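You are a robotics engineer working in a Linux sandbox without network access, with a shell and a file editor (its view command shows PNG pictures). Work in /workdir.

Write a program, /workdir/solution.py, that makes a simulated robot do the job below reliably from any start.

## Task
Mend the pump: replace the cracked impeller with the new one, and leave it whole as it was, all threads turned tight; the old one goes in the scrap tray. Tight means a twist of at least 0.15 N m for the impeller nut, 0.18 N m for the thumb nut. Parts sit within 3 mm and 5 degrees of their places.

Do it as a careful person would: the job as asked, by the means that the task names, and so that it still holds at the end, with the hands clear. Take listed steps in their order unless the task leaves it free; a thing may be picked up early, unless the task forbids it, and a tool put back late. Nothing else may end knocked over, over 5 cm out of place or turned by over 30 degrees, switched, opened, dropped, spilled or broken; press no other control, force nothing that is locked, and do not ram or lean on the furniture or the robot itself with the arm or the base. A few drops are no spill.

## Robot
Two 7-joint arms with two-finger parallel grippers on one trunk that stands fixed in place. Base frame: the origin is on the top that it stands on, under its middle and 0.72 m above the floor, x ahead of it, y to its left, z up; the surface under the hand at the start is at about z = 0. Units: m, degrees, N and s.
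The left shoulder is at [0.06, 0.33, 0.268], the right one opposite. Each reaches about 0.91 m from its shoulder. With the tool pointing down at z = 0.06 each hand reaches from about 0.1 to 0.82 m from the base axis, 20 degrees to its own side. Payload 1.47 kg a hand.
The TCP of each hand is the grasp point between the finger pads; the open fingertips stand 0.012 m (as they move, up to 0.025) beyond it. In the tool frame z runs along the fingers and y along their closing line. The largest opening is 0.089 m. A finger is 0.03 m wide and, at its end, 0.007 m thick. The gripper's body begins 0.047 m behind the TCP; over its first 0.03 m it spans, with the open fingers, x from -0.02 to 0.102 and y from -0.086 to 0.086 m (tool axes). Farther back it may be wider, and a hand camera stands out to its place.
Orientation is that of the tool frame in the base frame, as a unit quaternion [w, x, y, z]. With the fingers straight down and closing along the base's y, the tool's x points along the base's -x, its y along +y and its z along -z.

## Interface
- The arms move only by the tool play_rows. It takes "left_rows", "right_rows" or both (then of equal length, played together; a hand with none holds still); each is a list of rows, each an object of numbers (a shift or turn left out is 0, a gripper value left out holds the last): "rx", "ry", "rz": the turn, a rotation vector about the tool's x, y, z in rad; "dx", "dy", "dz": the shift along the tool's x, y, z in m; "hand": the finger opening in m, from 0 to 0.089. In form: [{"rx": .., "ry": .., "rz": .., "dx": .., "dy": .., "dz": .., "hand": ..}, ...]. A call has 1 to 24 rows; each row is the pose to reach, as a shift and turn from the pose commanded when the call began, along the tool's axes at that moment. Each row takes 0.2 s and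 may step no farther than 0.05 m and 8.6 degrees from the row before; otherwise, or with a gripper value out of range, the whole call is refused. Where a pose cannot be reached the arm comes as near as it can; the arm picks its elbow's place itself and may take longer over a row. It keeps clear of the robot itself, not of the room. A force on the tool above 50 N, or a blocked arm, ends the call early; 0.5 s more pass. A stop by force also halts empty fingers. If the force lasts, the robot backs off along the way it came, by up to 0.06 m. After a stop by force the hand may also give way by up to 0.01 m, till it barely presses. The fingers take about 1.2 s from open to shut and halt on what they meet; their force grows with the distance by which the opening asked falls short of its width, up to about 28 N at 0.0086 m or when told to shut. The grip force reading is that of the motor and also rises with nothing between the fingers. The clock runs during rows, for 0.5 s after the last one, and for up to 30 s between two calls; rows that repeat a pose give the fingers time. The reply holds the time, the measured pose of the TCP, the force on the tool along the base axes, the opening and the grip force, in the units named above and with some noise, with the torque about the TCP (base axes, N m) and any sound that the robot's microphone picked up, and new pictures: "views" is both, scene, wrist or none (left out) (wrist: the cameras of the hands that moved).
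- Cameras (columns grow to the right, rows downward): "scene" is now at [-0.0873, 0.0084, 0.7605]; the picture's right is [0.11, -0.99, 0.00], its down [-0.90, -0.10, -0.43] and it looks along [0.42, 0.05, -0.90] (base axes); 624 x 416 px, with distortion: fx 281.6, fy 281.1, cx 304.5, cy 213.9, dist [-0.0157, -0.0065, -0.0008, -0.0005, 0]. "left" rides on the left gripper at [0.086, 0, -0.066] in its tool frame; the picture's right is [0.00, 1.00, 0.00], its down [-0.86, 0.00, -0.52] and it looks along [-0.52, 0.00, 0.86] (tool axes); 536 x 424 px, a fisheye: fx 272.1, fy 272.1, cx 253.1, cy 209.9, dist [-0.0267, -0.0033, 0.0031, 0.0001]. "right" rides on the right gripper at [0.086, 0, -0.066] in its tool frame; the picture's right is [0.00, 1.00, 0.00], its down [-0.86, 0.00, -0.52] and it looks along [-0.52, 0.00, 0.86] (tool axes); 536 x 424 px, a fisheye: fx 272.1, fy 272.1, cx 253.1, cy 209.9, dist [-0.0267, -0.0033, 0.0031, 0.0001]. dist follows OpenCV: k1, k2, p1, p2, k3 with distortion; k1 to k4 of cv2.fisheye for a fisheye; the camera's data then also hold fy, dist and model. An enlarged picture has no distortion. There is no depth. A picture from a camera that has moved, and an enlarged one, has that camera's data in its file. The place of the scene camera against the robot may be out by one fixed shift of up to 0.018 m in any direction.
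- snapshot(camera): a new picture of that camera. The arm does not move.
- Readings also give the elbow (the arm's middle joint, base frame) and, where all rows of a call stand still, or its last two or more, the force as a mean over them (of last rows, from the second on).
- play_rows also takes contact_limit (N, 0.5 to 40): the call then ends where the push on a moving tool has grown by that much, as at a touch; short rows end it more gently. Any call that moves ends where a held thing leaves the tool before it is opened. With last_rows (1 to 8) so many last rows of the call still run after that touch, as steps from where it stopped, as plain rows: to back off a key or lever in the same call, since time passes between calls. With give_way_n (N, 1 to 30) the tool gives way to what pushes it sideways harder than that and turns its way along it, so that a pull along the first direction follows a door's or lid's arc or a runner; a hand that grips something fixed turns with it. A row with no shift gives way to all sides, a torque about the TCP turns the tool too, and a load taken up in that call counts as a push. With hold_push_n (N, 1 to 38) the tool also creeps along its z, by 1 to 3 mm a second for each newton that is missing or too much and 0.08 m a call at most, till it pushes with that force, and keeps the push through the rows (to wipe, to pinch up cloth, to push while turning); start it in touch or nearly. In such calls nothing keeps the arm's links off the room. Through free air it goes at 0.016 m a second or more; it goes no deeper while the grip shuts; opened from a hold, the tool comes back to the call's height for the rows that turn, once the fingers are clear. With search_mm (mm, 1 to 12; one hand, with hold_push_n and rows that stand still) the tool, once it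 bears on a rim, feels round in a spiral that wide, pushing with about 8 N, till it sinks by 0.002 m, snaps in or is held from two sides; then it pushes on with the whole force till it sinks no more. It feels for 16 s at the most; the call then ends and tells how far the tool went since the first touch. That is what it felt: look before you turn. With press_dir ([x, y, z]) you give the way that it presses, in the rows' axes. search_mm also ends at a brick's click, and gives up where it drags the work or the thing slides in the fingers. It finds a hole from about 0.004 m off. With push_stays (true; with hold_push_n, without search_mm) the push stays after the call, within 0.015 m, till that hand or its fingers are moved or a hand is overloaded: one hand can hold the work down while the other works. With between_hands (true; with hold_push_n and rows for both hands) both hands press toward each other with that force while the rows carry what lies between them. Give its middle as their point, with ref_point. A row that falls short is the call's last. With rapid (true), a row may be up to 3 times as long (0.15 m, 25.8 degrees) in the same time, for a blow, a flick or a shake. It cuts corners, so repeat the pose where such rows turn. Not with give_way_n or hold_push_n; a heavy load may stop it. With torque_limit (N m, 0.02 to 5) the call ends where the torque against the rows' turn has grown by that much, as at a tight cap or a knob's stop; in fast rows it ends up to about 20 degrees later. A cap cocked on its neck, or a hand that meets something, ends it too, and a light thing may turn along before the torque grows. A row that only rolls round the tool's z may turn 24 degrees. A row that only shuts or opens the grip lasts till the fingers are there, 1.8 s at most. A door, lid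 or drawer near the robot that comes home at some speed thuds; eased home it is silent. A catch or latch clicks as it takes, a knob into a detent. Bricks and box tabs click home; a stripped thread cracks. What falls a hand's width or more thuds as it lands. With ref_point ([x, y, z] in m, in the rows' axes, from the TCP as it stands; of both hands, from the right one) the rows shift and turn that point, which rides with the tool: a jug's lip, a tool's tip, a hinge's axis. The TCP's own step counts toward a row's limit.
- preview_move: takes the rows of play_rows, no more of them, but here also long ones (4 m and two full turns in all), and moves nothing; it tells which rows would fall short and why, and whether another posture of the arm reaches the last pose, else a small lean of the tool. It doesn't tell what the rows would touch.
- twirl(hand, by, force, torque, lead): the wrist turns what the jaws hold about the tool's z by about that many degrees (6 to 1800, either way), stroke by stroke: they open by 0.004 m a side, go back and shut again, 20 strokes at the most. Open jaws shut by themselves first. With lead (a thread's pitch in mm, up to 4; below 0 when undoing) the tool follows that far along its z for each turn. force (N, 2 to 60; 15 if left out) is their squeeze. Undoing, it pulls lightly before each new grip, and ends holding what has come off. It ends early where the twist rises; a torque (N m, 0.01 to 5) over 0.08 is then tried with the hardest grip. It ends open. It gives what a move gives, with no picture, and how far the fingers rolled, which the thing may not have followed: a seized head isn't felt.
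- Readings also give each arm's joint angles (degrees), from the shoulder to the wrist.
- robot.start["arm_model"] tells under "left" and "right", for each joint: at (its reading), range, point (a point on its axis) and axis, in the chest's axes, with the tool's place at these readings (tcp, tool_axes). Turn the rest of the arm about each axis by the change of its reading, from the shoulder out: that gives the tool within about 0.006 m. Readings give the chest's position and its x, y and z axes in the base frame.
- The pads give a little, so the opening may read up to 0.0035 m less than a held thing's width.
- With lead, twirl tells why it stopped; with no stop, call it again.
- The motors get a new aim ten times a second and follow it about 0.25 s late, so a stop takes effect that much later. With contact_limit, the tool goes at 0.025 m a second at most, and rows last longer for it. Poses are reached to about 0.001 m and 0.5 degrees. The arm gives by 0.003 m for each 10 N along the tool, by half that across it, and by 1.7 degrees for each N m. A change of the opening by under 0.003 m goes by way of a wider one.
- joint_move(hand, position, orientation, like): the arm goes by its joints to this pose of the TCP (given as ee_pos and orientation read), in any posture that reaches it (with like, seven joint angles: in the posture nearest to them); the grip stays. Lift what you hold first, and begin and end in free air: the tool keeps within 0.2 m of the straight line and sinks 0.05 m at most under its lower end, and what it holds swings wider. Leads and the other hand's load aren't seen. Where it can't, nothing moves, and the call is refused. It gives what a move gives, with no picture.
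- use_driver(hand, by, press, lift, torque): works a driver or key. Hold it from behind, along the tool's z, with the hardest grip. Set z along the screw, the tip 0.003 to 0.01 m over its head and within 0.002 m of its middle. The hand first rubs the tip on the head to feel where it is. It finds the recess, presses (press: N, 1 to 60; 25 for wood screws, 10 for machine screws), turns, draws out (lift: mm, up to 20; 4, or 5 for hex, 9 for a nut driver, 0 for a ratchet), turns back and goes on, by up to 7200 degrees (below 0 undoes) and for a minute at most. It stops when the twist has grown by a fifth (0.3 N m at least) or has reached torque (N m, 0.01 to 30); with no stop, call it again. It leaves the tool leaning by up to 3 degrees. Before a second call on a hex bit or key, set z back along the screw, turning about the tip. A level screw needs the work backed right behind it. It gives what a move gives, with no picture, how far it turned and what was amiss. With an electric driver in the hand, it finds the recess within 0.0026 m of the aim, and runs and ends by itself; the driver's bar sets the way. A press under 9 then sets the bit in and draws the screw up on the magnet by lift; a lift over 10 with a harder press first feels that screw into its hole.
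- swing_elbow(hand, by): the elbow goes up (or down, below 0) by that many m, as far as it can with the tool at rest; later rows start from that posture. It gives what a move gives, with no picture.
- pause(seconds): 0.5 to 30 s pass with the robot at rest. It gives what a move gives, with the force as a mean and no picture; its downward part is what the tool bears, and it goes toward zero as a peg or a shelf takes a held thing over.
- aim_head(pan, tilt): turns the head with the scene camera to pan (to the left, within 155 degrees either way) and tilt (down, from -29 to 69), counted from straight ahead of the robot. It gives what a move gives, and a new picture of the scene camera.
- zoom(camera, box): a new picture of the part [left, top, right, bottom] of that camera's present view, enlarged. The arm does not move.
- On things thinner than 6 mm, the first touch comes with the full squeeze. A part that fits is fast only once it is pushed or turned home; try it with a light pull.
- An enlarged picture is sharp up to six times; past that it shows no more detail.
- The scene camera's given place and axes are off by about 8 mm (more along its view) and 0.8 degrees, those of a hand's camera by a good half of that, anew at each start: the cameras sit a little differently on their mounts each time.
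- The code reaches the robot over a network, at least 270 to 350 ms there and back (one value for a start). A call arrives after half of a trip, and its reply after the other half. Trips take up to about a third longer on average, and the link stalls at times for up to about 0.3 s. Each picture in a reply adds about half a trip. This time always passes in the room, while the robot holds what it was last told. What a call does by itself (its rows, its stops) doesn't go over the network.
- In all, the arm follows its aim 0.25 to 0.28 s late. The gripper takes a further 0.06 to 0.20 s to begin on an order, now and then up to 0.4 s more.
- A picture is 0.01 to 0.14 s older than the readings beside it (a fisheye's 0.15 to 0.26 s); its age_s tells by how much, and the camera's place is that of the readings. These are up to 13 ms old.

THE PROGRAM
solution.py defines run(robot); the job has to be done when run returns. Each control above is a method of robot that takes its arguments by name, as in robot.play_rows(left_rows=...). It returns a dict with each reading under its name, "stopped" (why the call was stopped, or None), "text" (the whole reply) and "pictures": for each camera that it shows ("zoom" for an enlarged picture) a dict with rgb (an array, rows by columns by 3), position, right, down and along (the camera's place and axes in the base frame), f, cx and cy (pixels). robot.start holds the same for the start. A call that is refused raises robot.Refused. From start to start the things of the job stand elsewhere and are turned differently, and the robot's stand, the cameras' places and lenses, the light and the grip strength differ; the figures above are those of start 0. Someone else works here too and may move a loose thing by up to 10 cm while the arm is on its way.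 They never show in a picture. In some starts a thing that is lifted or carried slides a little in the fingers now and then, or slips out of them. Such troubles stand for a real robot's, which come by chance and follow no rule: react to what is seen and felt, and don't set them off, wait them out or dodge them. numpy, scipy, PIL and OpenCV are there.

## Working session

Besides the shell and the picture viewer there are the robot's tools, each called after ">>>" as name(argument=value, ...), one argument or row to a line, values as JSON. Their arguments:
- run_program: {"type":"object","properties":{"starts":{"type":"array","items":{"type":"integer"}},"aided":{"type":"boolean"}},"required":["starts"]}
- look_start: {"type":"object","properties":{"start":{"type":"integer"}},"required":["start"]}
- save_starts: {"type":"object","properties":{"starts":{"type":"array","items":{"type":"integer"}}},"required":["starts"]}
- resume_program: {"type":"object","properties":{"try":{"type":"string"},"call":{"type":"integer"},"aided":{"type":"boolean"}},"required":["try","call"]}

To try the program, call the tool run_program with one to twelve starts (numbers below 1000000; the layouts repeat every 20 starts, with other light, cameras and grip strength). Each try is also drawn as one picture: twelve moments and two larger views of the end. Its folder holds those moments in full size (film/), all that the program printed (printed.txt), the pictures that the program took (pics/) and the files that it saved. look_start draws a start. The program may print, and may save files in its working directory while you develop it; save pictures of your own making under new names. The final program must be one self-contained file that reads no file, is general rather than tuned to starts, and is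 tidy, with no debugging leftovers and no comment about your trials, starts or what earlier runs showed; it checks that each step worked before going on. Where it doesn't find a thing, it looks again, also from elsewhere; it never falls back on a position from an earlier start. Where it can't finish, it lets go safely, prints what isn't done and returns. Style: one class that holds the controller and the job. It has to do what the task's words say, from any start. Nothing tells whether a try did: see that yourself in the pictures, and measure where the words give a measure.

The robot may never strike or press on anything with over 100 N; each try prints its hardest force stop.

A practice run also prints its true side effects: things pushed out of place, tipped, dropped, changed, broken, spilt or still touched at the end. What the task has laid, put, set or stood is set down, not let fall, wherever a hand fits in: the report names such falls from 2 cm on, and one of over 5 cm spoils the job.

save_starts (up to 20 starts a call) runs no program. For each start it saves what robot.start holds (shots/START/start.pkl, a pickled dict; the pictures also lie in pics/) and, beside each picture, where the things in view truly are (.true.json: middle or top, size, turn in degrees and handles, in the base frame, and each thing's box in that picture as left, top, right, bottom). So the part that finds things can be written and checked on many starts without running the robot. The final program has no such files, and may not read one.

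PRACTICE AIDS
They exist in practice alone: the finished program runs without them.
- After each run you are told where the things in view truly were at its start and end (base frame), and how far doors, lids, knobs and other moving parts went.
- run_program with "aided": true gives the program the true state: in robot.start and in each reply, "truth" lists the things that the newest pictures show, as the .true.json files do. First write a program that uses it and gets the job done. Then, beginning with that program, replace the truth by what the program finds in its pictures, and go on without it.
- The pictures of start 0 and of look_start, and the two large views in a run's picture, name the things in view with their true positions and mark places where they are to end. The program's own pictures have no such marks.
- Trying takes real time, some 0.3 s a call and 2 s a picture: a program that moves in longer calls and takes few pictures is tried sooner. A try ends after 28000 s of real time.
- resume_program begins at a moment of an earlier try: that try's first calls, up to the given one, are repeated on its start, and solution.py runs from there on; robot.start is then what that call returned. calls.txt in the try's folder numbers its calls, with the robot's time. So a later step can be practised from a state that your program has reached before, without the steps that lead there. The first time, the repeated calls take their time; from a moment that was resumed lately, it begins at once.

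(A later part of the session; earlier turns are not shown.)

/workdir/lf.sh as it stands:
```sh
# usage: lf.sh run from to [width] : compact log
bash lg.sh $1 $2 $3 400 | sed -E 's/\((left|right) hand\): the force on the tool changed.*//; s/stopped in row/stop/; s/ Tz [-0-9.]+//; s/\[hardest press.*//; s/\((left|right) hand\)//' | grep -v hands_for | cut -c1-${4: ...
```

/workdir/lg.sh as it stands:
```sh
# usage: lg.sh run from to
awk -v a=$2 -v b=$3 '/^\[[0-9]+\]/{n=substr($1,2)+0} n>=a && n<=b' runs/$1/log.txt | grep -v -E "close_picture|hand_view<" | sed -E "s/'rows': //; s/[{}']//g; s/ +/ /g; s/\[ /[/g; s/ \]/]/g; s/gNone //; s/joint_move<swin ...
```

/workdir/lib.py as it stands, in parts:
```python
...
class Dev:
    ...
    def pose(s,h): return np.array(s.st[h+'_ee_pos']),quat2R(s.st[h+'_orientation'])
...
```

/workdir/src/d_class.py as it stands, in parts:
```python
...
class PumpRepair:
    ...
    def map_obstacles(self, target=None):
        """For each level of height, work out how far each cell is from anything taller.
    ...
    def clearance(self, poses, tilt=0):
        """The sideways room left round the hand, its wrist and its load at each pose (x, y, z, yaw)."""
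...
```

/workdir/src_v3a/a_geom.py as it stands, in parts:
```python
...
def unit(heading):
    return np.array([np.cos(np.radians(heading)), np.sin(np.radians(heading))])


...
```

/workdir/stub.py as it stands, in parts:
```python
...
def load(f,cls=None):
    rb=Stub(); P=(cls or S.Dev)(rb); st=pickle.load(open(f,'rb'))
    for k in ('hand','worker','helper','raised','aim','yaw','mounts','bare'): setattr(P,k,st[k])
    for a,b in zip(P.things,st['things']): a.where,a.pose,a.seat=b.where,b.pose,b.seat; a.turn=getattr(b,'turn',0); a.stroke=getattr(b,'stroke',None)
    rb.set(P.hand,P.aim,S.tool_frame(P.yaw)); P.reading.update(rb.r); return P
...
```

>>> run_program(
  starts=[0,4,13,14,17,18,1,2,5,7,8,11],
  aided=true,
)

```text
start 0: the program ran to its end; ended at 70 s after 33 calls; force stops 0; side effects: none; picture: runs/016_start0/film.png
truly, at the start (base frame, m): new impeller middle [0.121, -0.054, 0.015], turned 145.0 degrees; impeller guard middle [0.17, 0.113, 0.117], turned -135.0 degrees; impeller nut middle [0.17, 0.113, 0.12], turned -135.0 degrees; thumb nut middle [0.214, 0.158, 0.149], turned -135.0 degrees; thumb nut middle [0.125, 0.069, 0.149], turned -135.0 degrees; cracked impeller middle [0.168, 0.111, 0.095], turned -135.0 degrees; pump scrap top [0.449, 0.371, 0.004], turned -135.0 degrees; leaflet middle [0.497, 0.053, 0.133], turned -139.0 degrees; scrap tray middle [0.449, 0.371, 0.015], turned -135.0 degrees
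truly, at the end (base frame, m): new impeller middle [0.121, -0.054, 0.015], turned 145.0 degrees; impeller guard middle [0.17, 0.113, 0.117], turned -135.0 degrees; impeller nut middle [0.17, 0.113, 0.12], turned -135.0 degrees; thumb nut middle [0.214, 0.158, 0.149], turned -135.0 degrees; thumb nut middle [0.125, 0.069, 0.149], turned -135.0 degrees; cracked impeller middle [0.168, 0.111, 0.095], turned -135.0 degrees; pump scrap top [0.449, 0.371, 0.004], turned -135.0 degrees
Not done: take off the near thumb nut; take off the far thum troubles 12

start 4: the program ran to its end; ended at 1450 s after 671 calls; force stops 0; side effects: none; picture: runs/016_start4/film.png
truly, at the start (base frame, m): new impeller middle [0.19, -0.071, 0.015], turned -165.0 degrees; impeller guard middle [0.24, 0.184, 0.117], turned -135.0 degrees; impeller nut middle [0.24, 0.184, 0.12], turned -135.0 degrees; thumb nut middle [0.285, 0.228, 0.149], turned -135.0 degrees; thumb nut middle [0.196, 0.139, 0.149], turned -135.0 degrees; cracked impeller middle [0.239, 0.182, 0.095], turned -135.0 degrees; pump scrap top [0.52, 0.442, 0.004], turned -135.0 degrees; scrap tray middle [0.52, 0.442, 0.015], turned -135.0 degrees; leaflet middle [0.591, 0.145, 0.133], turned -137.0 degrees
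truly, at the end (base frame, m): new impeller middle [0.243, 0.183, 0.095], turned -17.0 degrees; impeller guard middle [0.241, 0.184, 0.116], turned -135.0 degrees; impeller nut middle [0.24, 0.184, 0.12], turned 119.0 degrees; thumb nut middle [0.285, 0.228, 0.149], turned 97.0 degrees; thumb nut middle [0.196, 0.139, 0.149], turned 68.0 degrees; cracked impeller middle [0.518, 0.37, 0.045], turned -172.0 degrees; pump scrap top [0.52, 0.442, 0.004], turned -135.0 degrees
Not done: put the cracked impeller in the scrap tray troubles 12

start 13: the program ran to its end; ended at 943 s after 396 calls; force stops 0; side effects: none; picture: runs/016_start13/film.png
truly, at the start (base frame, m): new impeller middle [0.177, -0.036, 0.015], turned -21.0 degrees; impeller guard middle [0.19, 0.15, 0.117], turned -90.0 degrees; impeller nut middle [0.19, 0.15, 0.12], turned -90.0 degrees; thumb nut middle [0.19, 0.213, 0.149], turned -90.0 degrees; thumb nut middle [0.19, 0.087, 0.149], turned -90.0 degrees; cracked impeller middle [0.19, 0.147, 0.095], turned -90.0 degrees; pump scrap top [0.205, 0.53, 0.004], turned -90.0 degrees; leaflet middle [0.47, 0.455, 0.133], turned -75.0 degrees; scrap tray middle [0.205, 0.53, 0.015], turned -90.0 degrees
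truly, at the end (base frame, m): new impeller middle [0.192, 0.152, 0.095], turned 31.0 degrees; impeller guard middle [0.19, 0.151, 0.116], turned -90.0 degrees; impeller nut middle [0.19, 0.15, 0.12], turned 134.0 degrees; thumb nut middle [0.19, 0.213, 0.149], turned 69.0 degrees; thumb nut middle [0.19, 0.087, 0.149], turned -134.0 degrees; cracked impeller middle [0.206, 0.528, 0.019], turned -109.0 degrees; pump scrap top [0.205, 0.53, 0.004], turned -90.0 degrees
The pump is mended. troubles 0

start 14: the program ran to its end; ended at 1045 s after 432 calls; force stops 0; side effects: none; picture: runs/016_start14/film.png
truly, at the start (base frame, m): new impeller middle [0.023, -0.112, 0.015], turned -54.0 degrees; impeller guard middle [0.17, 0.042, 0.117], turned -135.0 degrees; impeller nut middle [0.17, 0.042, 0.12], turned -135.0 degrees; thumb nut middle [0.214, 0.087, 0.149], turned -135.0 degrees; thumb nut middle [0.125, -0.002, 0.149], turned -135.0 degrees; cracked impeller middle [0.168, 0.041, 0.095], turned -135.0 degrees; pump scrap top [0.449, 0.301, 0.004], turned -135.0 degrees; leaflet middle [0.616, 0.093, 0.133], turned -141.0 degrees; scrap tray middle [0.449, 0.301, 0.015], turned -135.0 degrees
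truly, at the end (base frame, m): new impeller middle [0.168, 0.041, 0.095], turned -134.0 degrees; impeller guard middle [0.169, 0.043, 0.116], turned -135.0 degrees; thumb nut middle [0.214, 0.087, 0.149], turned -167.0 degrees; thumb nut middle [0.125, -0.002, 0.149], turned -126.0 degrees; cracked impeller middle [0.455, 0.299, 0.019], turned -64.0 degrees; pump scrap top [0.449, 0.301, 0.004], turned -135.0 degrees
The pump is mended. troubles 2

start 17: the program ran to its end; ended at 111 s after 80 calls; force stops 0; side effects: none; picture: runs/016_start17/film.png
truly, at the start (base frame, m): new impeller middle [0.11, -0.111, 0.015], turned 57.0 degrees; impeller guard middle [0.134, 0.078, 0.117], turned -135.0 degrees; impeller nut middle [0.134, 0.078, 0.12], turned -135.0 degrees; thumb nut middle [0.179, 0.122, 0.149], turned -135.0 degrees; thumb nut middle [0.09, 0.033, 0.149], turned -135.0 degrees; cracked impeller middle [0.133, 0.076, 0.095], turned -135.0 degrees; pump scrap top [0.414, 0.336, 0.004], turned -135.0 degrees; leaflet middle [0.572, 0.17, 0.133], turned -143.0 degrees; scrap tray middle [0.414, 0.336, 0.015], turned -135.0 degrees
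truly, at the end (base frame, m): new impeller middle [0.11, -0.111, 0.015], turned 57.0 degrees; impeller guard middle [0.134, 0.078, 0.117], turned -135.0 degrees; impeller nut middle [0.134, 0.078, 0.12], turned -135.0 degrees; thumb nut middle [0.179, 0.122, 0.149], turned -135.0 degrees; thumb nut middle [0.09, 0.033, 0.149], turned -135.0 degrees; cracked impeller middle [0.133, 0.076, 0.095], turned -135.0 degrees; pump scrap top [0.414, 0.336, 0.004], turned -135.0 degrees
Not done: measure the pump; find the new impeller; take off  troubles 12

start 18: the program ran to its end; ended at 67 s after 34 calls; force stops 0; side effects: none; picture: runs/016_start18/film.png
truly, at the start (base frame, m): new impeller middle [0.105, -0.037, 0.015], turned -141.0 degrees; impeller guard middle [0.17, 0.113, 0.117], turned -135.0 degrees; impeller nut middle [0.17, 0.113, 0.12], turned -135.0 degrees; thumb nut middle [0.214, 0.158, 0.149], turned -135.0 degrees; thumb nut middle [0.125, 0.069, 0.149], turned -135.0 degrees; cracked impeller middle [0.168, 0.111, 0.095], turned -135.0 degrees; pump scrap top [0.449, 0.371, 0.004], turned -135.0 degrees; scrap tray middle [0.449, 0.371, 0.015], turned -135.0 degrees; leaflet middle [0.518, 0.034, 0.133], turned -140.0 degrees
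truly, at the end (base frame, m): new impeller middle [0.105, -0.037, 0.015], turned -141.0 degrees; impeller guard middle [0.17, 0.113, 0.117], turned -135.0 degrees; impeller nut middle [0.17, 0.113, 0.12], turned -135.0 degrees; thumb nut middle [0.214, 0.158, 0.149], turned -135.0 degrees; thumb nut middle [0.125, 0.069, 0.149], turned -135.0 degrees; cracked impeller middle [0.168, 0.111, 0.095], turned -135.0 degrees; pump scrap top [0.449, 0.371, 0.004], turned -135.0 degrees
Not done: take off the near thumb nut; take off the far thum troubles 12

start 1: the program ran to its end; ended at 62 s after 31 calls; force stops 0; side effects: none; picture: runs/016_start1/film.png
truly, at the start (base frame, m): new impeller middle [0.204, -0.136, 0.015], turned -175.0 degrees; impeller guard middle [0.17, 0.113, 0.117], turned -135.0 degrees; impeller nut middle [0.17, 0.113, 0.12], turned -135.0 degrees; thumb nut middle [0.214, 0.158, 0.149], turned -135.0 degrees; thumb nut middle [0.125, 0.069, 0.149], turned -135.0 degrees; cracked impeller middle [0.168, 0.111, 0.095], turned -135.0 degrees; pump scrap top [0.449, 0.371, 0.004], turned -135.0 degrees; leaflet middle [0.559, 0.14, 0.133], turned -145.0 degrees; scrap tray middle [0.449, 0.371, 0.015], turned -135.0 degrees
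truly, at the end (base frame, m): new impeller middle [0.204, -0.136, 0.015], turned -175.0 degrees; impeller guard middle [0.17, 0.113, 0.117], turned -135.0 degrees; impeller nut middle [0.17, 0.113, 0.12], turned -135.0 degrees; thumb nut middle [0.214, 0.158, 0.149], turned -135.0 degrees; thumb nut middle [0.125, 0.069, 0.149], turned -135.0 degrees; cracked impeller middle [0.168, 0.111, 0.095], turned -135.0 degrees; pump scrap top [0.449, 0.371, 0.004], turned -135.0 degrees
Not done: take off the near thumb nut; take off the far thum troubles 12

start 2: the program ran to its end; ended at 865 s after 355 calls; force stops 0; side effects: none; picture: runs/016_start2/film.png
truly, at the start (base frame, m): new impeller middle [0.246, -0.156, 0.015], turned 35.0 degrees; impeller guard middle [0.24, 0.113, 0.117], turned -135.0 degrees; impeller nut middle [0.24, 0.113, 0.12], turned -135.0 degrees; thumb nut middle [0.285, 0.158, 0.149], turned -135.0 degrees; thumb nut middle [0.196, 0.069, 0.149], turned -135.0 degrees; cracked impeller middle [0.239, 0.111, 0.095], turned -135.0 degrees; pump scrap top [0.52, 0.371, 0.004], turned -135.0 degrees
truly, at the end (base frame, m): new impeller middle [0.24, 0.115, 0.095], turned 105.0 degrees; impeller guard middle [0.24, 0.114, 0.116], turned -135.0 degrees; impeller nut middle [0.24, 0.113, 0.12], turned 91.0 degrees; thumb nut middle [0.285, 0.158, 0.149], turned 93.0 degrees; thumb nut middle [0.196, 0.069, 0.149], turned 85.0 degrees; cracked impeller middle [0.523, 0.372, 0.019], turned -138.0 degrees; pump scrap top [0.52, 0.371, 0.004], turned -135.0 degrees
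The pump is mended. troubles 0

start 5: the program ran to its end; ended at 913 s after 372 calls; force stops 0; side effects: none; picture: runs/016_start5/film.png
truly, at the start (base frame, m): new impeller middle [0.195, -0.09, 0.015], turned 141.0 degrees; impeller guard middle [0.24, 0.113, 0.117], turned -135.0 degrees; impeller nut middle [0.24, 0.113, 0.12], turned -135.0 degrees; thumb nut middle [0.285, 0.158, 0.149], turned -135.0 degrees; thumb nut middle [0.196, 0.069, 0.149], turned -135.0 degrees; cracked impeller middle [0.239, 0.111, 0.095], turned -135.0 degrees; pump scrap top [0.52, 0.371, 0.004], turned -135.0 degrees
truly, at the end (base frame, m): new impeller middle [0.239, 0.111, 0.095], turned -135.0 degrees; impeller guard middle [0.241, 0.114, 0.116], turned -135.0 degrees; impeller nut middle [0.24, 0.113, 0.12], turned 84.0 degrees; thumb nut middle [0.285, 0.158, 0.149], turned 113.0 degrees; thumb nut middle [0.196, 0.069, 0.149], turned -107.0 degrees; cracked impeller middle [0.523, 0.371, 0.019], turned -174.0 degrees; pump scrap top [0.52, 0.371, 0.004], turned -135.0 degrees
The pump is mended. troubles 1

start 7: the program ran to its end; ended at 1901 s after 873 calls; force stops 0; side effects: none; picture: runs/016_start7/film.png
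truly, at the start (base frame, m): new impeller middle [0.22, -0.13, 0.015], turned -46.0 degrees; impeller guard middle [0.205, 0.148, 0.117], turned -135.0 degrees; impeller nut middle [0.205, 0.148, 0.12], turned -135.0 degrees; thumb nut middle [0.25, 0.193, 0.149], turned -135.0 degrees; thumb nut middle [0.161, 0.104, 0.149], turned -135.0 degrees; cracked impeller middle [0.203, 0.147, 0.095], turned -135.0 degrees; pump scrap top [0.484, 0.407, 0.004], turned -135.0 degrees; leaflet middle [0.564, 0.222, 0.133], turned -133.0 degrees
truly, at the end (base frame, m): new impeller middle [0.203, 0.146, 0.095], turned -136.0 degrees; impeller guard middle [0.205, 0.148, 0.116], turned -135.0 degrees; impeller nut middle [0.205, 0.148, 0.12], turned 82.0 degrees; thumb nut middle [0.25, 0.193, 0.149], turned -52.0 degrees; thumb nut middle [0.161, 0.104, 0.149], turned -95.0 degrees; cracked impeller middle [0.459, -0.109, 0.015], turned 176.0 degrees; pump scrap top [0.484, 0.407, 0.004], turned -135.0 degrees
ValueError: time cap troubles 13

start 8: the program ran to its end; ended at 1901 s after 882 calls; force stops 0; side effects: none; picture: runs/016_start8/film.png
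truly, at the start (base frame, m): new impeller middle [0.174, -0.038, 0.015], turned 56.0 degrees; impeller guard middle [0.205, 0.148, 0.117], turned -135.0 degrees; impeller nut middle [0.205, 0.148, 0.12], turned -135.0 degrees; thumb nut middle [0.25, 0.193, 0.149], turned -135.0 degrees; thumb nut middle [0.161, 0.104, 0.149], turned -135.0 degrees; cracked impeller middle [0.203, 0.147, 0.095], turned -135.0 degrees; pump scrap top [0.484, 0.407, 0.004], turned -135.0 degrees; leaflet middle [0.553, 0.152, 0.133], turned -135.0 degrees; scrap tray middle [0.484, 0.407, 0.015], turned -135.0 degrees
truly, at the end (base frame, m): new impeller middle [0.208, 0.148, 0.095], turned -16.0 degrees; impeller guard middle [0.205, 0.149, 0.116], turned -135.0 degrees; impeller nut middle [0.205, 0.148, 0.12], turned -25.0 degrees; thumb nut middle [0.25, 0.193, 0.149], turned 4.0 degrees; thumb nut middle [0.161, 0.104, 0.149], turned -113.0 degrees; cracked impeller middle [0.398, -0.128, 0.015], turned 132.0 degrees; pump scrap top [0.484, 0.407, 0.004], turned -135.0 degrees; leaflet middle [0.553, 0.152, 0.133], turned -135.0 degrees
ValueError: time cap troubles 11

start 11: the program ran to its end; ended at 909 s after 368 calls; force stops 0; side effects: none; picture: runs/016_start11/film.png
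truly, at the start (base frame, m): new impeller middle [0.211, -0.122, 0.015], turned 101.0 degrees; impeller guard middle [0.24, 0.113, 0.117], turned -135.0 degrees; impeller nut middle [0.24, 0.113, 0.12], turned -135.0 degrees; thumb nut middle [0.285, 0.158, 0.149], turned -135.0 degrees; thumb nut middle [0.196, 0.069, 0.149], turned -135.0 degrees; cracked impeller middle [0.239, 0.111, 0.095], turned -135.0 degrees; pump scrap top [0.52, 0.371, 0.004], turned -135.0 degrees; leaflet middle [0.604, 0.15, 0.133], turned -142.0 degrees; scrap tray middle [0.52, 0.371, 0.015], turned -135.0 degrees
truly, at the end (base frame, m): new impeller middle [0.242, 0.113, 0.095], turned -15.0 degrees; impeller guard middle [0.241, 0.114, 0.116], turned -135.0 degrees; impeller nut middle [0.24, 0.113, 0.12], turned 64.0 degrees; thumb nut middle [0.285, 0.158, 0.149], turned -165.0 degrees; thumb nut middle [0.196, 0.069, 0.149], turned 85.0 degrees; cracked impeller middle [0.528, 0.373, 0.019], turned -12.0 degrees; pump scrap top [0.52, 0.371, 0.004], turned -135.0 degrees
The pump is mended. troubles 0
```

```bash
cd /workdir && cat > tr.sh <<'EOF'
# usage: tr.sh NNN : troubles of each try
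for d in runs/$1_*; do echo "== $d"; awk '/^\[[0-9]+\]/{n=$1;t=$2} /^Trouble/{sub(/Trouble in /,""); if ($0!=last) print n,t,$0; last=$0} /hardest press/{match($0,/hardest press[^]]*/); print "   PRESS",n,substr($0,RSTART,100)}' $d/log.txt | cut -c1-${2:-170}; done
EOF
bash tr.sh 016 | grep -v PRESS; bash tr.sh 016 | grep PRESS | head
```

```text
== runs/016_start0
[31] 58 'take off the near thumb nut': no clear way there is known
== runs/016_start1
[29] 51 'take off the near thumb nut': no clear way there is known
== runs/016_start11
== runs/016_start13
== runs/016_start14
[220] 537 'fit the new impeller': no clear way there is known
[250] 589 'fit the new impeller': the new impeller does not sit in its place
== runs/016_start17
[12] 23 'measure the pump': the thumb nuts are not seen clearly
== runs/016_start18
[30] 54 'take off the near thumb nut': no clear way there is known
== runs/016_start2
== runs/016_start4
[377] 901 'put the cracked impeller in the scrap tray': the scrap tray is not found
[459] 1063 'put the cracked impeller in the scrap tray': the cracked impeller is not seen standing where it was set down
[494] 1143 'put the cracked impeller in the scrap tray': the scrap tray is not found
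[519] 1186 'put the cracked impeller in the scrap tray': the scrap tray does not stand where a hand can get at it
== runs/016_start5
[187] 451 'fit the new impeller': the new impeller is no longer between the fingers
== runs/016_start7
[249] 607 'fit the guard': the guard does not sit in its place
[268] 645 'fit the near thumb nut': the fingers did not close on the near thumb nut
[409] 975 'put the cracked impeller in the scrap tray': the left hand cannot get at the cracked impeller
== runs/016_start8
[222] 514 'fit the impeller nut': the impeller nut is no longer between the fingers
[308] 704 'fit the near thumb nut': the near thumb nut is no longer between the fingers
[344] 770 'fit the near thumb nut': the fingers met something on their way to the near thumb nut
[566] 1290 'put the cracked impeller in the scrap tray': the left hand cannot get at the cracked impeller
```

```bash
cd /workdir && cat > t13.py <<'EOF'
# maps from states: args run:call ...
from stub import *
import glob
T=[]
for a in sys.argv[1:]:
    r,n=a.split(':'); st=[f for f in sorted(glob.glob('runs/%s/state*'%r),key=lambda f:int(f.split('_')[-1][:-4])) if int(f.split('_')[-1][:-4])<=int(n)][-1]
    P=load(st,S.PumpRepair); P.map_obstacles(); H=np.minimum(P.heights,.33)
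    im=cv2.applyColorMap((H/.33*255).astype(np.uint8)[::-1,::-1],2); im[P.bare[::-1,::-1]]=im[P.bare[::-1,::-1]]*.7+70
    px=lambda q:(int((.95-q[1])/.005),int((1-q[0])/.005)); cv2.line(im,px(P.aim),px(P.aim[:2]+.1*S.unit(P.yaw)),(255,255,255))
    print(st,P.hand,P.aim,P.yaw,P.clearance([*P.aim,P.yaw]),[(t.where,None if t.pose is None else (t.pose[:2]*1000).astype(int).tolist()) for t in P.things]); T.append(im[10:250])
c=min(4,len(T)); T+=[T[0]*0]*(-len(T)%c); M=np.vstack([np.hstack(T[i:i+c]) for i in range(0,len(T),c)]); cv2.imwrite('pics/m.png',cv2.resize(M,None,fx=4//c,fy=4//c,interpolation=0) if c>1 else cv2.resize(M,None,fx=2,fy=2,interpolation=0))
EOF
python3 t13.py 016_start0:31 016_start1:29 016_start18:30 016_start17:12 016_start14:220 016_start4:377 016_start7:409 016_start8:566
```

```text
runs/016_start0/state_031.pkl right [ 0.1 -0.1  0.1] -63.4972038615834 [0.] [('pump', [126, 69]), ('pump', [214, 158]), ('pump', [170, 113]), ('pump', [170, 113]), ('pump', [170, 113]), ('bench', [122, -53]), ('bench', [448, 375])]
runs/016_start1/state_029.pkl right [ 0.2 -0.1  0.1] 54.08617763575578 [0.1] [('pump', [124, 68]), ('pump', [214, 157]), ('pump', [169, 112]), ('pump', [169, 112]), ('pump', [169, 112]), ('bench', [206, -136]), ('bench', [449, 373])]
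runs/016_start18/state_030.pkl right [ 0.1 -0.   0.1] 0.19884550310827365 [0.] [('pump', [126, 68]), ('pump', [214, 157]), ('pump', [170, 113]), ('pump', [170, 113]), ('pump', [170, 113]), ('bench', [107, -34]), ('bench', [447, 373])]Traceback (most recent call last):
  File "/workdir/t13.py", line 7, in <module>
    P=load(st,S.PumpRepair); P.map_obstacles(); H=np.minimum(P.heights,.33)
  File "/workdir/stub.py", line 25, in load
    rb.set(P.hand,P.aim,S.tool_frame(P.yaw)); P.reading.update(rb.r); return P
    ~~~~~~^^^^^^^^^^^^^^^^^^^^^^^^^^^^^^^^^^
  File "/workdir/stub.py", line 8, in set
    def set(s,h,p,A): s.r[h+'_ee_pos']=list(p); s.r[h+'_orientation']=list(np.roll(R.from_matrix(A).as_quat(),1))
                          ~^~~~~~~~~~
TypeError: unsupported operand type(s) for +: 'NoneType' and 'str'
```

View /workdir/pics/m.png

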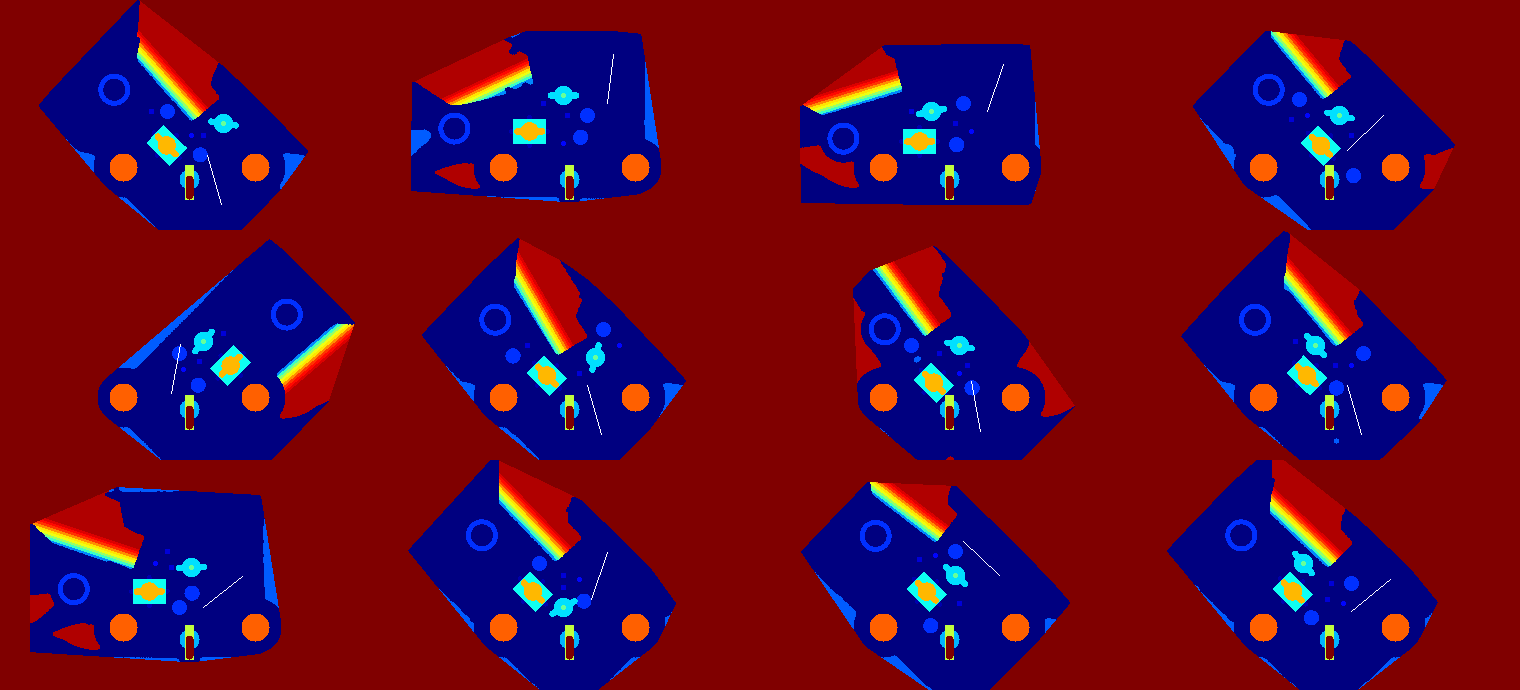

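```bash
cd /workdir && sed -i "s/    rb.set(P.hand,P.aim/    P.hand=P.hand or P.worker; rb.set(P.hand,P.aim/" stub.py && sed -i 's/^import glob/import glob; np.set_printoptions(precision=3)/' t13.py && python3 t13.py 016_start0:31 016_start1:29 016_start18:30 016_start17:12 016_start14:220 016_start4:377 016_start7:409 016_start8:566
```

```text
runs/016_start0/state_031.pkl right [ 0.127 -0.052  0.104] -63.4972038615834 [0.04] [('pump', [126, 69]), ('pump', [214, 158]), ('pump', [170, 113]), ('pump', [170, 113]), ('pump', [170, 113]), ('bench', [122, -53]), ('bench', [448, 375])]
runs/016_start1/state_029.pkl right [ 0.204 -0.131  0.104] 54.08617763575578 [0.113] [('pump', [124, 68]), ('pump', [214, 157]), ('pump', [169, 112]), ('pump', [169, 112]), ('pump', [169, 112]), ('bench', [206, -136]), ('bench', [449, 373])]
runs/016_start18/state_030.pkl right [ 0.111 -0.034  0.104] 0.19884550310827365 [0.011] [('pump', [126, 68]), ('pump', [214, 157]), ('pump', [170, 113]), ('pump', [170, 113]), ('pump', [170, 113]), ('bench', [107, -34]), ('bench', [447, 373])]
runs/016_start17/state_005.pkl right [0. 0. 0.] 0.0 [-0.065] [('pump', [112, 37]), ('pump', [201, 128]), ('pump', [156, 83]), ('pump', [156, 83]), ('pump', [156, 83]), ('lost', None), ('lost', None)]
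runs/016_start14/state_210.pkl right [ 0.3   -0.19   0.105] 45.256437163529334 [0.111] [('bench', [220, -109]), ('bench', [299, 189]), ('bench', [319, -28]), ('bench', [340, 110]), ('bench', [298, -189]), ('bench', [20, -109]), ('bench', [447, 301])]
runs/016_start4/state_339.pkl right [0.285 0.228 0.207] 83.35277235855851 [0.141] [('pump', [195, 138]), ('pump', [284, 227]), ('pump', [240, 183]), ('pump', [240, 183]), ('bench', [379, 149]), ('pump', [240, 183]), ('bench', [520, 438])]
runs/016_start7/state_364.pkl right [0.249 0.193 0.207] 84.32375110003782 [0.053] [('pump', [160, 103]), ('pump', [248, 192]), ('pump', [204, 148]), ('pump', [204, 148]), ('bench', [459, -109]), ('pump', [204, 148]), ('bench', [484, 407])]
runs/016_start8/state_530.pkl right [0.25  0.193 0.207] 78.07104946851744 [0.116] [('pump', [161, 104]), ('pump', [249, 193]), ('pump', [205, 148]), ('pump', [205, 148]), ('bench', [401, -130]), ('pump', [205, 148]), ('bench', [485, 407])]
```

View /workdir/pics/m.png

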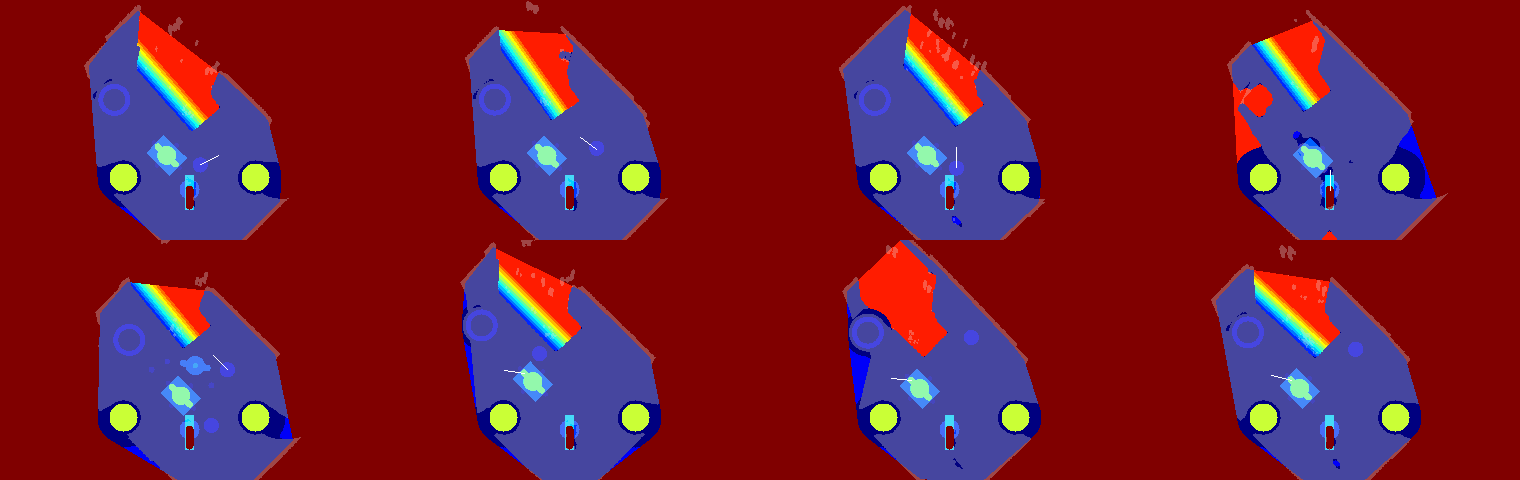

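```bash
cd /workdir && bash lf.sh 016_start4 395 460 150 | grep -v "snapshot\|hand_view" | tail -32; bash lf.sh 016_start14 240 251 170; bash lf.sh 016_start7 240 272 170
```

```text
[420] 991 JM<travel l [401.7 171.9 420.2] yaw 95 F [-0.1,-0.3,-0.3] gap 23.6 q [24 -17 0 102 0 94 119] 
Trouble in put the cracked impeller in the scrap tray: the scrap tray is not found
[422] 994 JM<travel l [420.2 209.4 94.6] yaw 132 F [0.1,0.3,-0.9] gap 23.6 q [16 -4 1 146 0 37 150] 
[423] 995 JM<travel l [419.8 209.9 83.8] yaw 132 F [-0.4,-0.3,-0.4] gap 23.6 q [16 -2 1 146 0 35 150] 
[424] 998 lift<lower CL: 4,14 [0. 0. 69. -0.] l [420. 210. 43.5] yaw 132 F [-0.8,0.5,1.5] gap 22.3 stop 11 
[425] 1000 lift<set_down 4 g0.0403 [0. 0. -60. -0.] l [419.9 210.2 101.9] yaw 132 F [0.0,0.6,-0.9] gap 40.5 
 FIT 39 impeller at [423.5 209.5 -3.5] d [3.5 -0.5 -3.5] [70.7 -0.7 0.] q 0.78
[429] 1008 JM<travel l [543.3 412.1 172.8] yaw 9 F [0.4,1.2,0.2] gap 69.8 q [-7 7 -1 117 0 55 0] 
[431] 1011 JM<travel l [530.7 385.5 172.9] yaw -61 F [0.1,0.5,0.1] gap 69.8 q [-9 4 2 121 0 54 -67] 
[433] 1014 JM<travel l [504.9 409.8 193.3] yaw -128 F [0.1,0.0,0.2] gap 69.8 q [-11 -1 1 124 0 57 -138] 
 LIE 2 tray 2 foot [519.3 441.1 32.8] lean 178 head -155 q 0.95 [([0.52,0.442,0.015],0)]
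 LIE 3 tray 3 foot [519.3 441.1 32.8] lean 178 head -155 q 0.95 [([0.52,0.442,0.015],0)]
[435] 1019 JM<travel l [519.1 440.9 153.9] yaw 14 F [0.3,0.0,-0.7] gap 69.8 q [-10 5 -3 123 0 51 0] 
[437] 1023 JM<travel l [422.3 211.8 104.1] yaw -8 F [-0.3,-0.2,-0.9] gap 69.8 q [17 -5 0 145 0 39 9] 
 FIT 40 impeller at [415.3 209.2 -4.2] d [-6.7 -2. -4.2] [70.2 0.8 0.7] q 0.88
[439] 1026 grasp<pick_up 2 g0.048 [-3.5 2.8 0. -0.] l [418.8 208.9 103.9] yaw -8 F [0.0,0.1,-0.2] gap 47.4 
[440] 1029 lift<lower CL: 5,12 [0. 0. 60. -0.] l [418.1 208.5 44.1] yaw -8 F [-0.2,0.1,0.9] gap 47.4 
[441] 1031 grasp<pick_up 1 g0 [0. 0. 0. -0.] l [418.1 208.5 44.3] yaw -8 F [0.4,-0.1,-0.5] gap 24.7 
[442] 1032 lift<back_off 2 [0. 0. -20. -0.] l [418.2 209.7 63.4] yaw -8 F [0.9,-0.1,-0.3] gap 24.7 
[444] 1038 JM<travel l [417.6 209.4 420.] yaw -139 F [0.6,-0.2,-0.6] gap 24.7 q [20 -16 -1 102 0 94 -119] 
[446] 1042 JM<travel l [418.2 208.6 419.4] yaw -19 F [0.7,-0.1,-0.6] gap 24.7 q [16 -16 1 102 0 94 0] 
[448] 1046 JM<travel l [418. 209. 420.1] yaw 101 F [-1.2,0.3,-0.6] gap 24.7 q [14 -16 3 102 1 94 118] 
[450] 1051 JM<travel l [556.9 424.2 172.7] yaw 11 F [-1.1,0.6,0.2] gap 24.7 q [-10 10 0 114 0 55 0] 
[452] 1054 JM<travel l [544.6 397.7 173.1] yaw -59 F [0.6,-0.7,0.1] gap 24.7 q [-12 7 5 117 -1 55 -66] 
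[454] 1057 JM<travel l [516.2 399.8 173.2] yaw -129 F [0.2,0.0,-1.2] gap 24.7 q [-15 2 7 123 0 54 -137] 
Trouble in put the cracked impeller in the scrap tray: the scrap tray is not found
[456] 1059 JM<travel l [520.4 370. 83.3] yaw -130 F [0.7,-0.2,-1.1] gap 24.7 q [-6 11 1 129 0 39 -134] 
[457] 1061 lift<lower CL: 4,14 [0. 0. 69. -0.] l [520.2 369.9 74.3] yaw -130 F [-0.3,0.4,0.8] gap 24.7 stop 4 
[458] 1063 lift<set_down 4 g0.0427 [0. 0. -60. -0.] l [520.1 372. 134.3] yaw -130 F [-0.7,0.2,0.7] gap 42.8 
 FIT 41 impeller at [532.2 380.9 -0.8] d [12.2 10.9 -0.8] [-56.9 -0.9 0.5] q 0.15
Trouble in put the cracked impeller in the scrap tray: the cracked impeller is not seen standing where it was set down

[240] 575 feel<slide_on<install r [169.2 39.5 137.6] yaw 95 F [0.1,0.3,3.4] gap 22.7 
[241] 576 lift<slide_on 1 [0. 0. -4.5 -0.] r [169.2 39.4 138.2] yaw 95 F [1.6,4.7,-5.8] gap 22.7 
[242] 577 give_way<slide_on 1 [-0. 0.2 0. -0.] r [169.3 39.4 138.6] yaw 95 F [0.4,3.1,-5.6] gap 22.7 
[243] 578 lift<lower CL: 8,6 [0. 0. 21.8 -0.] r [169.4 39.8 136.6] yaw 95 F [1.0,2.6,-3.4] gap 22.7 stop 4 
[244] 580 lift<slide_on 1 [0. 0. 1.5 -0.] r [169.4 39.9 136.7] yaw 95 F [1.4,-2.6,1.7] gap 22.7 
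[245] 581 feel<slide_on<install r [169.4 40. 136.7] yaw 95 F [2.3,-1.9,-0.3] gap 22.7 
[246] 582 lift<slide_on 1 [0. 0. -4.5 -0.] r [169.3 40. 140.1] yaw 95 F [0.5,-0.8,-3.0] gap 22.7 
[247] 583 give_way<slide_on 1 [-0.4 0.5 0. -0.] r [169.5 39.8 140.8] yaw 95 F [0.3,-0.6,-2.5] gap 22.7 
[248] 586 lift<lower CL: 8,6 [0. 0. 20.6 -0.] r [169.9 40.2 124.9] yaw 95 F [-0.5,-0.8,0.2] gap 22.7 stop 6 
[249] 589 lift<back_off 7 g0.045 [0. 0. -80. -0.] r [170.4 41.2 205.3] yaw 95 F [0.2,-0.6,-0.5] gap 44.3 
 FIT 25 impeller at [169.1 42.6 81.6] d [0.1 0.1 1.6] [-23.3 -0.3 -0.2] q 0.76
Trouble in fit the new impeller: the new impeller does not sit in its place
[251] 592 JM<travel r [169.2 42.4 220.2] yaw 45 F [-0.4,0.4,0.2] gap 44.3 q [69 -14 4 133 1 61 27] 

[240] 592 lift<lower CL: 5,12 [0. 0. 60. -0.] r [340.2 -88. 94.4] yaw 40 F [-0.1,0.3,-0.4] gap 39.7 
[241] 594 grasp<pick_up 1 g0 [0. 0. 0. -0.] r [340.2 -87.9 94.4] yaw 40 F [0.1,1.4,0.0] gap 24.2 
[242] 595 lift<back_off 2 [0. 0. -20. -0.] r [339.7 -87.4 114.9] yaw 40 F [-0.1,0.1,-1.2] gap 24.2 
[243] 597 JM<travel r [339.8 -89. 224.4] yaw 40 F [0.4,-0.5,-1.0] gap 24.2 q [39 -19 1 136 0 62 0] 
[244] 599 JM<travel r [202.8 149.4 274.1] yaw 45 F [-0.3,-0.7,-0.8] gap 24.2 q [65 4 8 104 0 71 28] 
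 TRUE in hand [(impeller guard,array([0.2,-1.4,-51.1]),0)]
 FIT 28 guard at [202.1 148.8 179.3] d [-0.7 -0.6 -0.8] [44.9 0.7 0.4] q 0.59
[246] 601 line_up<slide_on 4 [0.9 -0. 66. 0.2] r [204.8 148. 207.6] yaw 45 F [-0.6,-0.1,-0.6] gap 24.2 
[247] 605 lift<lower CL: 8,12 [0. 0. 46. -0.] r [205.6 149.4 167.6] yaw 45 F [-0.1,0.7,0.6] gap 24.2 stop 12 
[248] 607 lift<back_off 4 g0.045 [0. 0. -40. -0.] r [204.8 149.1 207.4] yaw 45 F [-0.1,0.1,-0.2] gap 44.6 
 FIT 29 guard at [203.4 150.2 73.5] d [-1. 1.8 0.5] [45.1 1.5 0.7] q 0.57
Trouble in fit the guard: the guard does not sit in its place
[250] 609 JM<travel r [204.8 148.8 220.4] yaw 45 F [0.6,-0.6,1.0] gap 44.6 q [63 6 9 110 -1 62 29] 
[251] 610 grasp<take_off 1 g0.04 [0. 0. 0. -0.] r [204.9 148.9 220.1] yaw 45 F [-0.5,-0.6,-0.5] gap 40.2 
[252] 614 lift<lower CL: 5,11 [0. 0. 52.4 -0.] r [204.5 148.4 168.] yaw 45 F [-1.0,0.3,-0.5] gap 40.2 
[253] 615 grasp<take_off 1 g0 [0. 0. 0. -0.] r [204.5 148.3 168.1] yaw 45 F [0.2,0.3,-0.2] gap 24.5 
[254] 617 lift<draw_out CL: 14,6 [0. 0. -30. -0.] r [204.4 148.3 197.7] yaw 45 F [-0.7,0.0,-1.0] gap 24.5 
[255] 619 lift<back_off 5 [0. 0. -75. -0.] r [204.5 148.1 272.1] yaw 45 F [1.0,0.3,-0.8] gap 24.5 
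[256] 621 JM<travel r [204.7 148.5 274.] yaw 45 F [-1.1,-0.1,-0.6] gap 24.5 q [62 4 11 104 0 71 28] 
 TRUE in hand [(impeller guard,array([0.3,0.5,-51.]),0)]
 FIT 30 guard at [203.7 149.5 178.8] d [-1. 1. -1.2] [44.9 0.9 0.3] q 0.59
[258] 623 line_up<slide_on 4 [-0. 0. 66. 0.2] r [205.4 149.5 207.7] yaw 45 F [0.4,-0.1,-1.8] gap 24.5 
[259] 626 lift<lower CL: 8,12 [0. 0. 46. -0.] r [205. 149. 168.] yaw 45 F [-0.5,-0.4,-0.5] gap 24.5 stop 12 
[260] 629 lift<back_off 4 g0.045 [0. 0. -40. -0.] r [204.9 148.3 206.4] yaw 45 F [0.6,-0.5,-0.4] gap 44.3 
 FIT 31 guard at [204.2 149.4 73.5] d [-0.3 1. 0.5] [45.2 1.1 0.1] q 0.59
Done: fit the guard
STEP fit the near thumb nut call 261
[263] 636 JM<travel r [159.9 -9.9 176.9] yaw -138 F [-0.3,-0.5,0.2] gap 69.8 q [73 -22 0 148 0 54 -149] 
[264] 637 JM<travel r [160.1 -9.9 86.6] yaw -138 F [0.2,-0.4,-0.2] gap 69.8 q [73 -10 0 155 0 35 -149] 
 FIT 32 thumb nut at [160.9 -10.1 -0.9] d [0.8 -0. -0.9] [40.7 -0.6 0.9] q 0.90
[266] 640 grasp<pick_up 2 g0.043 [-0. -0.6 0. -0.] r [159.9 -10.2 87.2] yaw -138 F [0.7,0.3,-0.3] gap 42.6 
[267] 643 lift<lower CL: 5,12 [0. 0. 60. -0.] r [160.7 -10.4 27.1] yaw -138 F [0.5,0.4,0.0] gap 42.6 
[268] 645 grasp<pick_up 1 g0 [0. 0. 0. -0.] r [160.9 -10.8 26.8] yaw -138 F [-0.8,0.6,0.4] gap 0.0 
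Trouble in fit the near thumb nut: the fingers did not close on the near thumb nut
[269] 647 lift<back_off 4 g0.045 [0. 0. -35. -0.] r [160.1 -11. 61.6] yaw -138 F [0.6,-0.3,0.4] gap 45.0 
[271] 650 JM<travel r [160.1 -10.3 87.4] yaw -138 F [0.4,-0.2,0.1] gap 70.7 q [72 -11 0 155 0 35 -149] 
 FIT 33 thumb nut at [187.4 -34.4 0.7] d [26.9 -23.9 0.7] [40.7 6.5 -6.3] q 0.09
```

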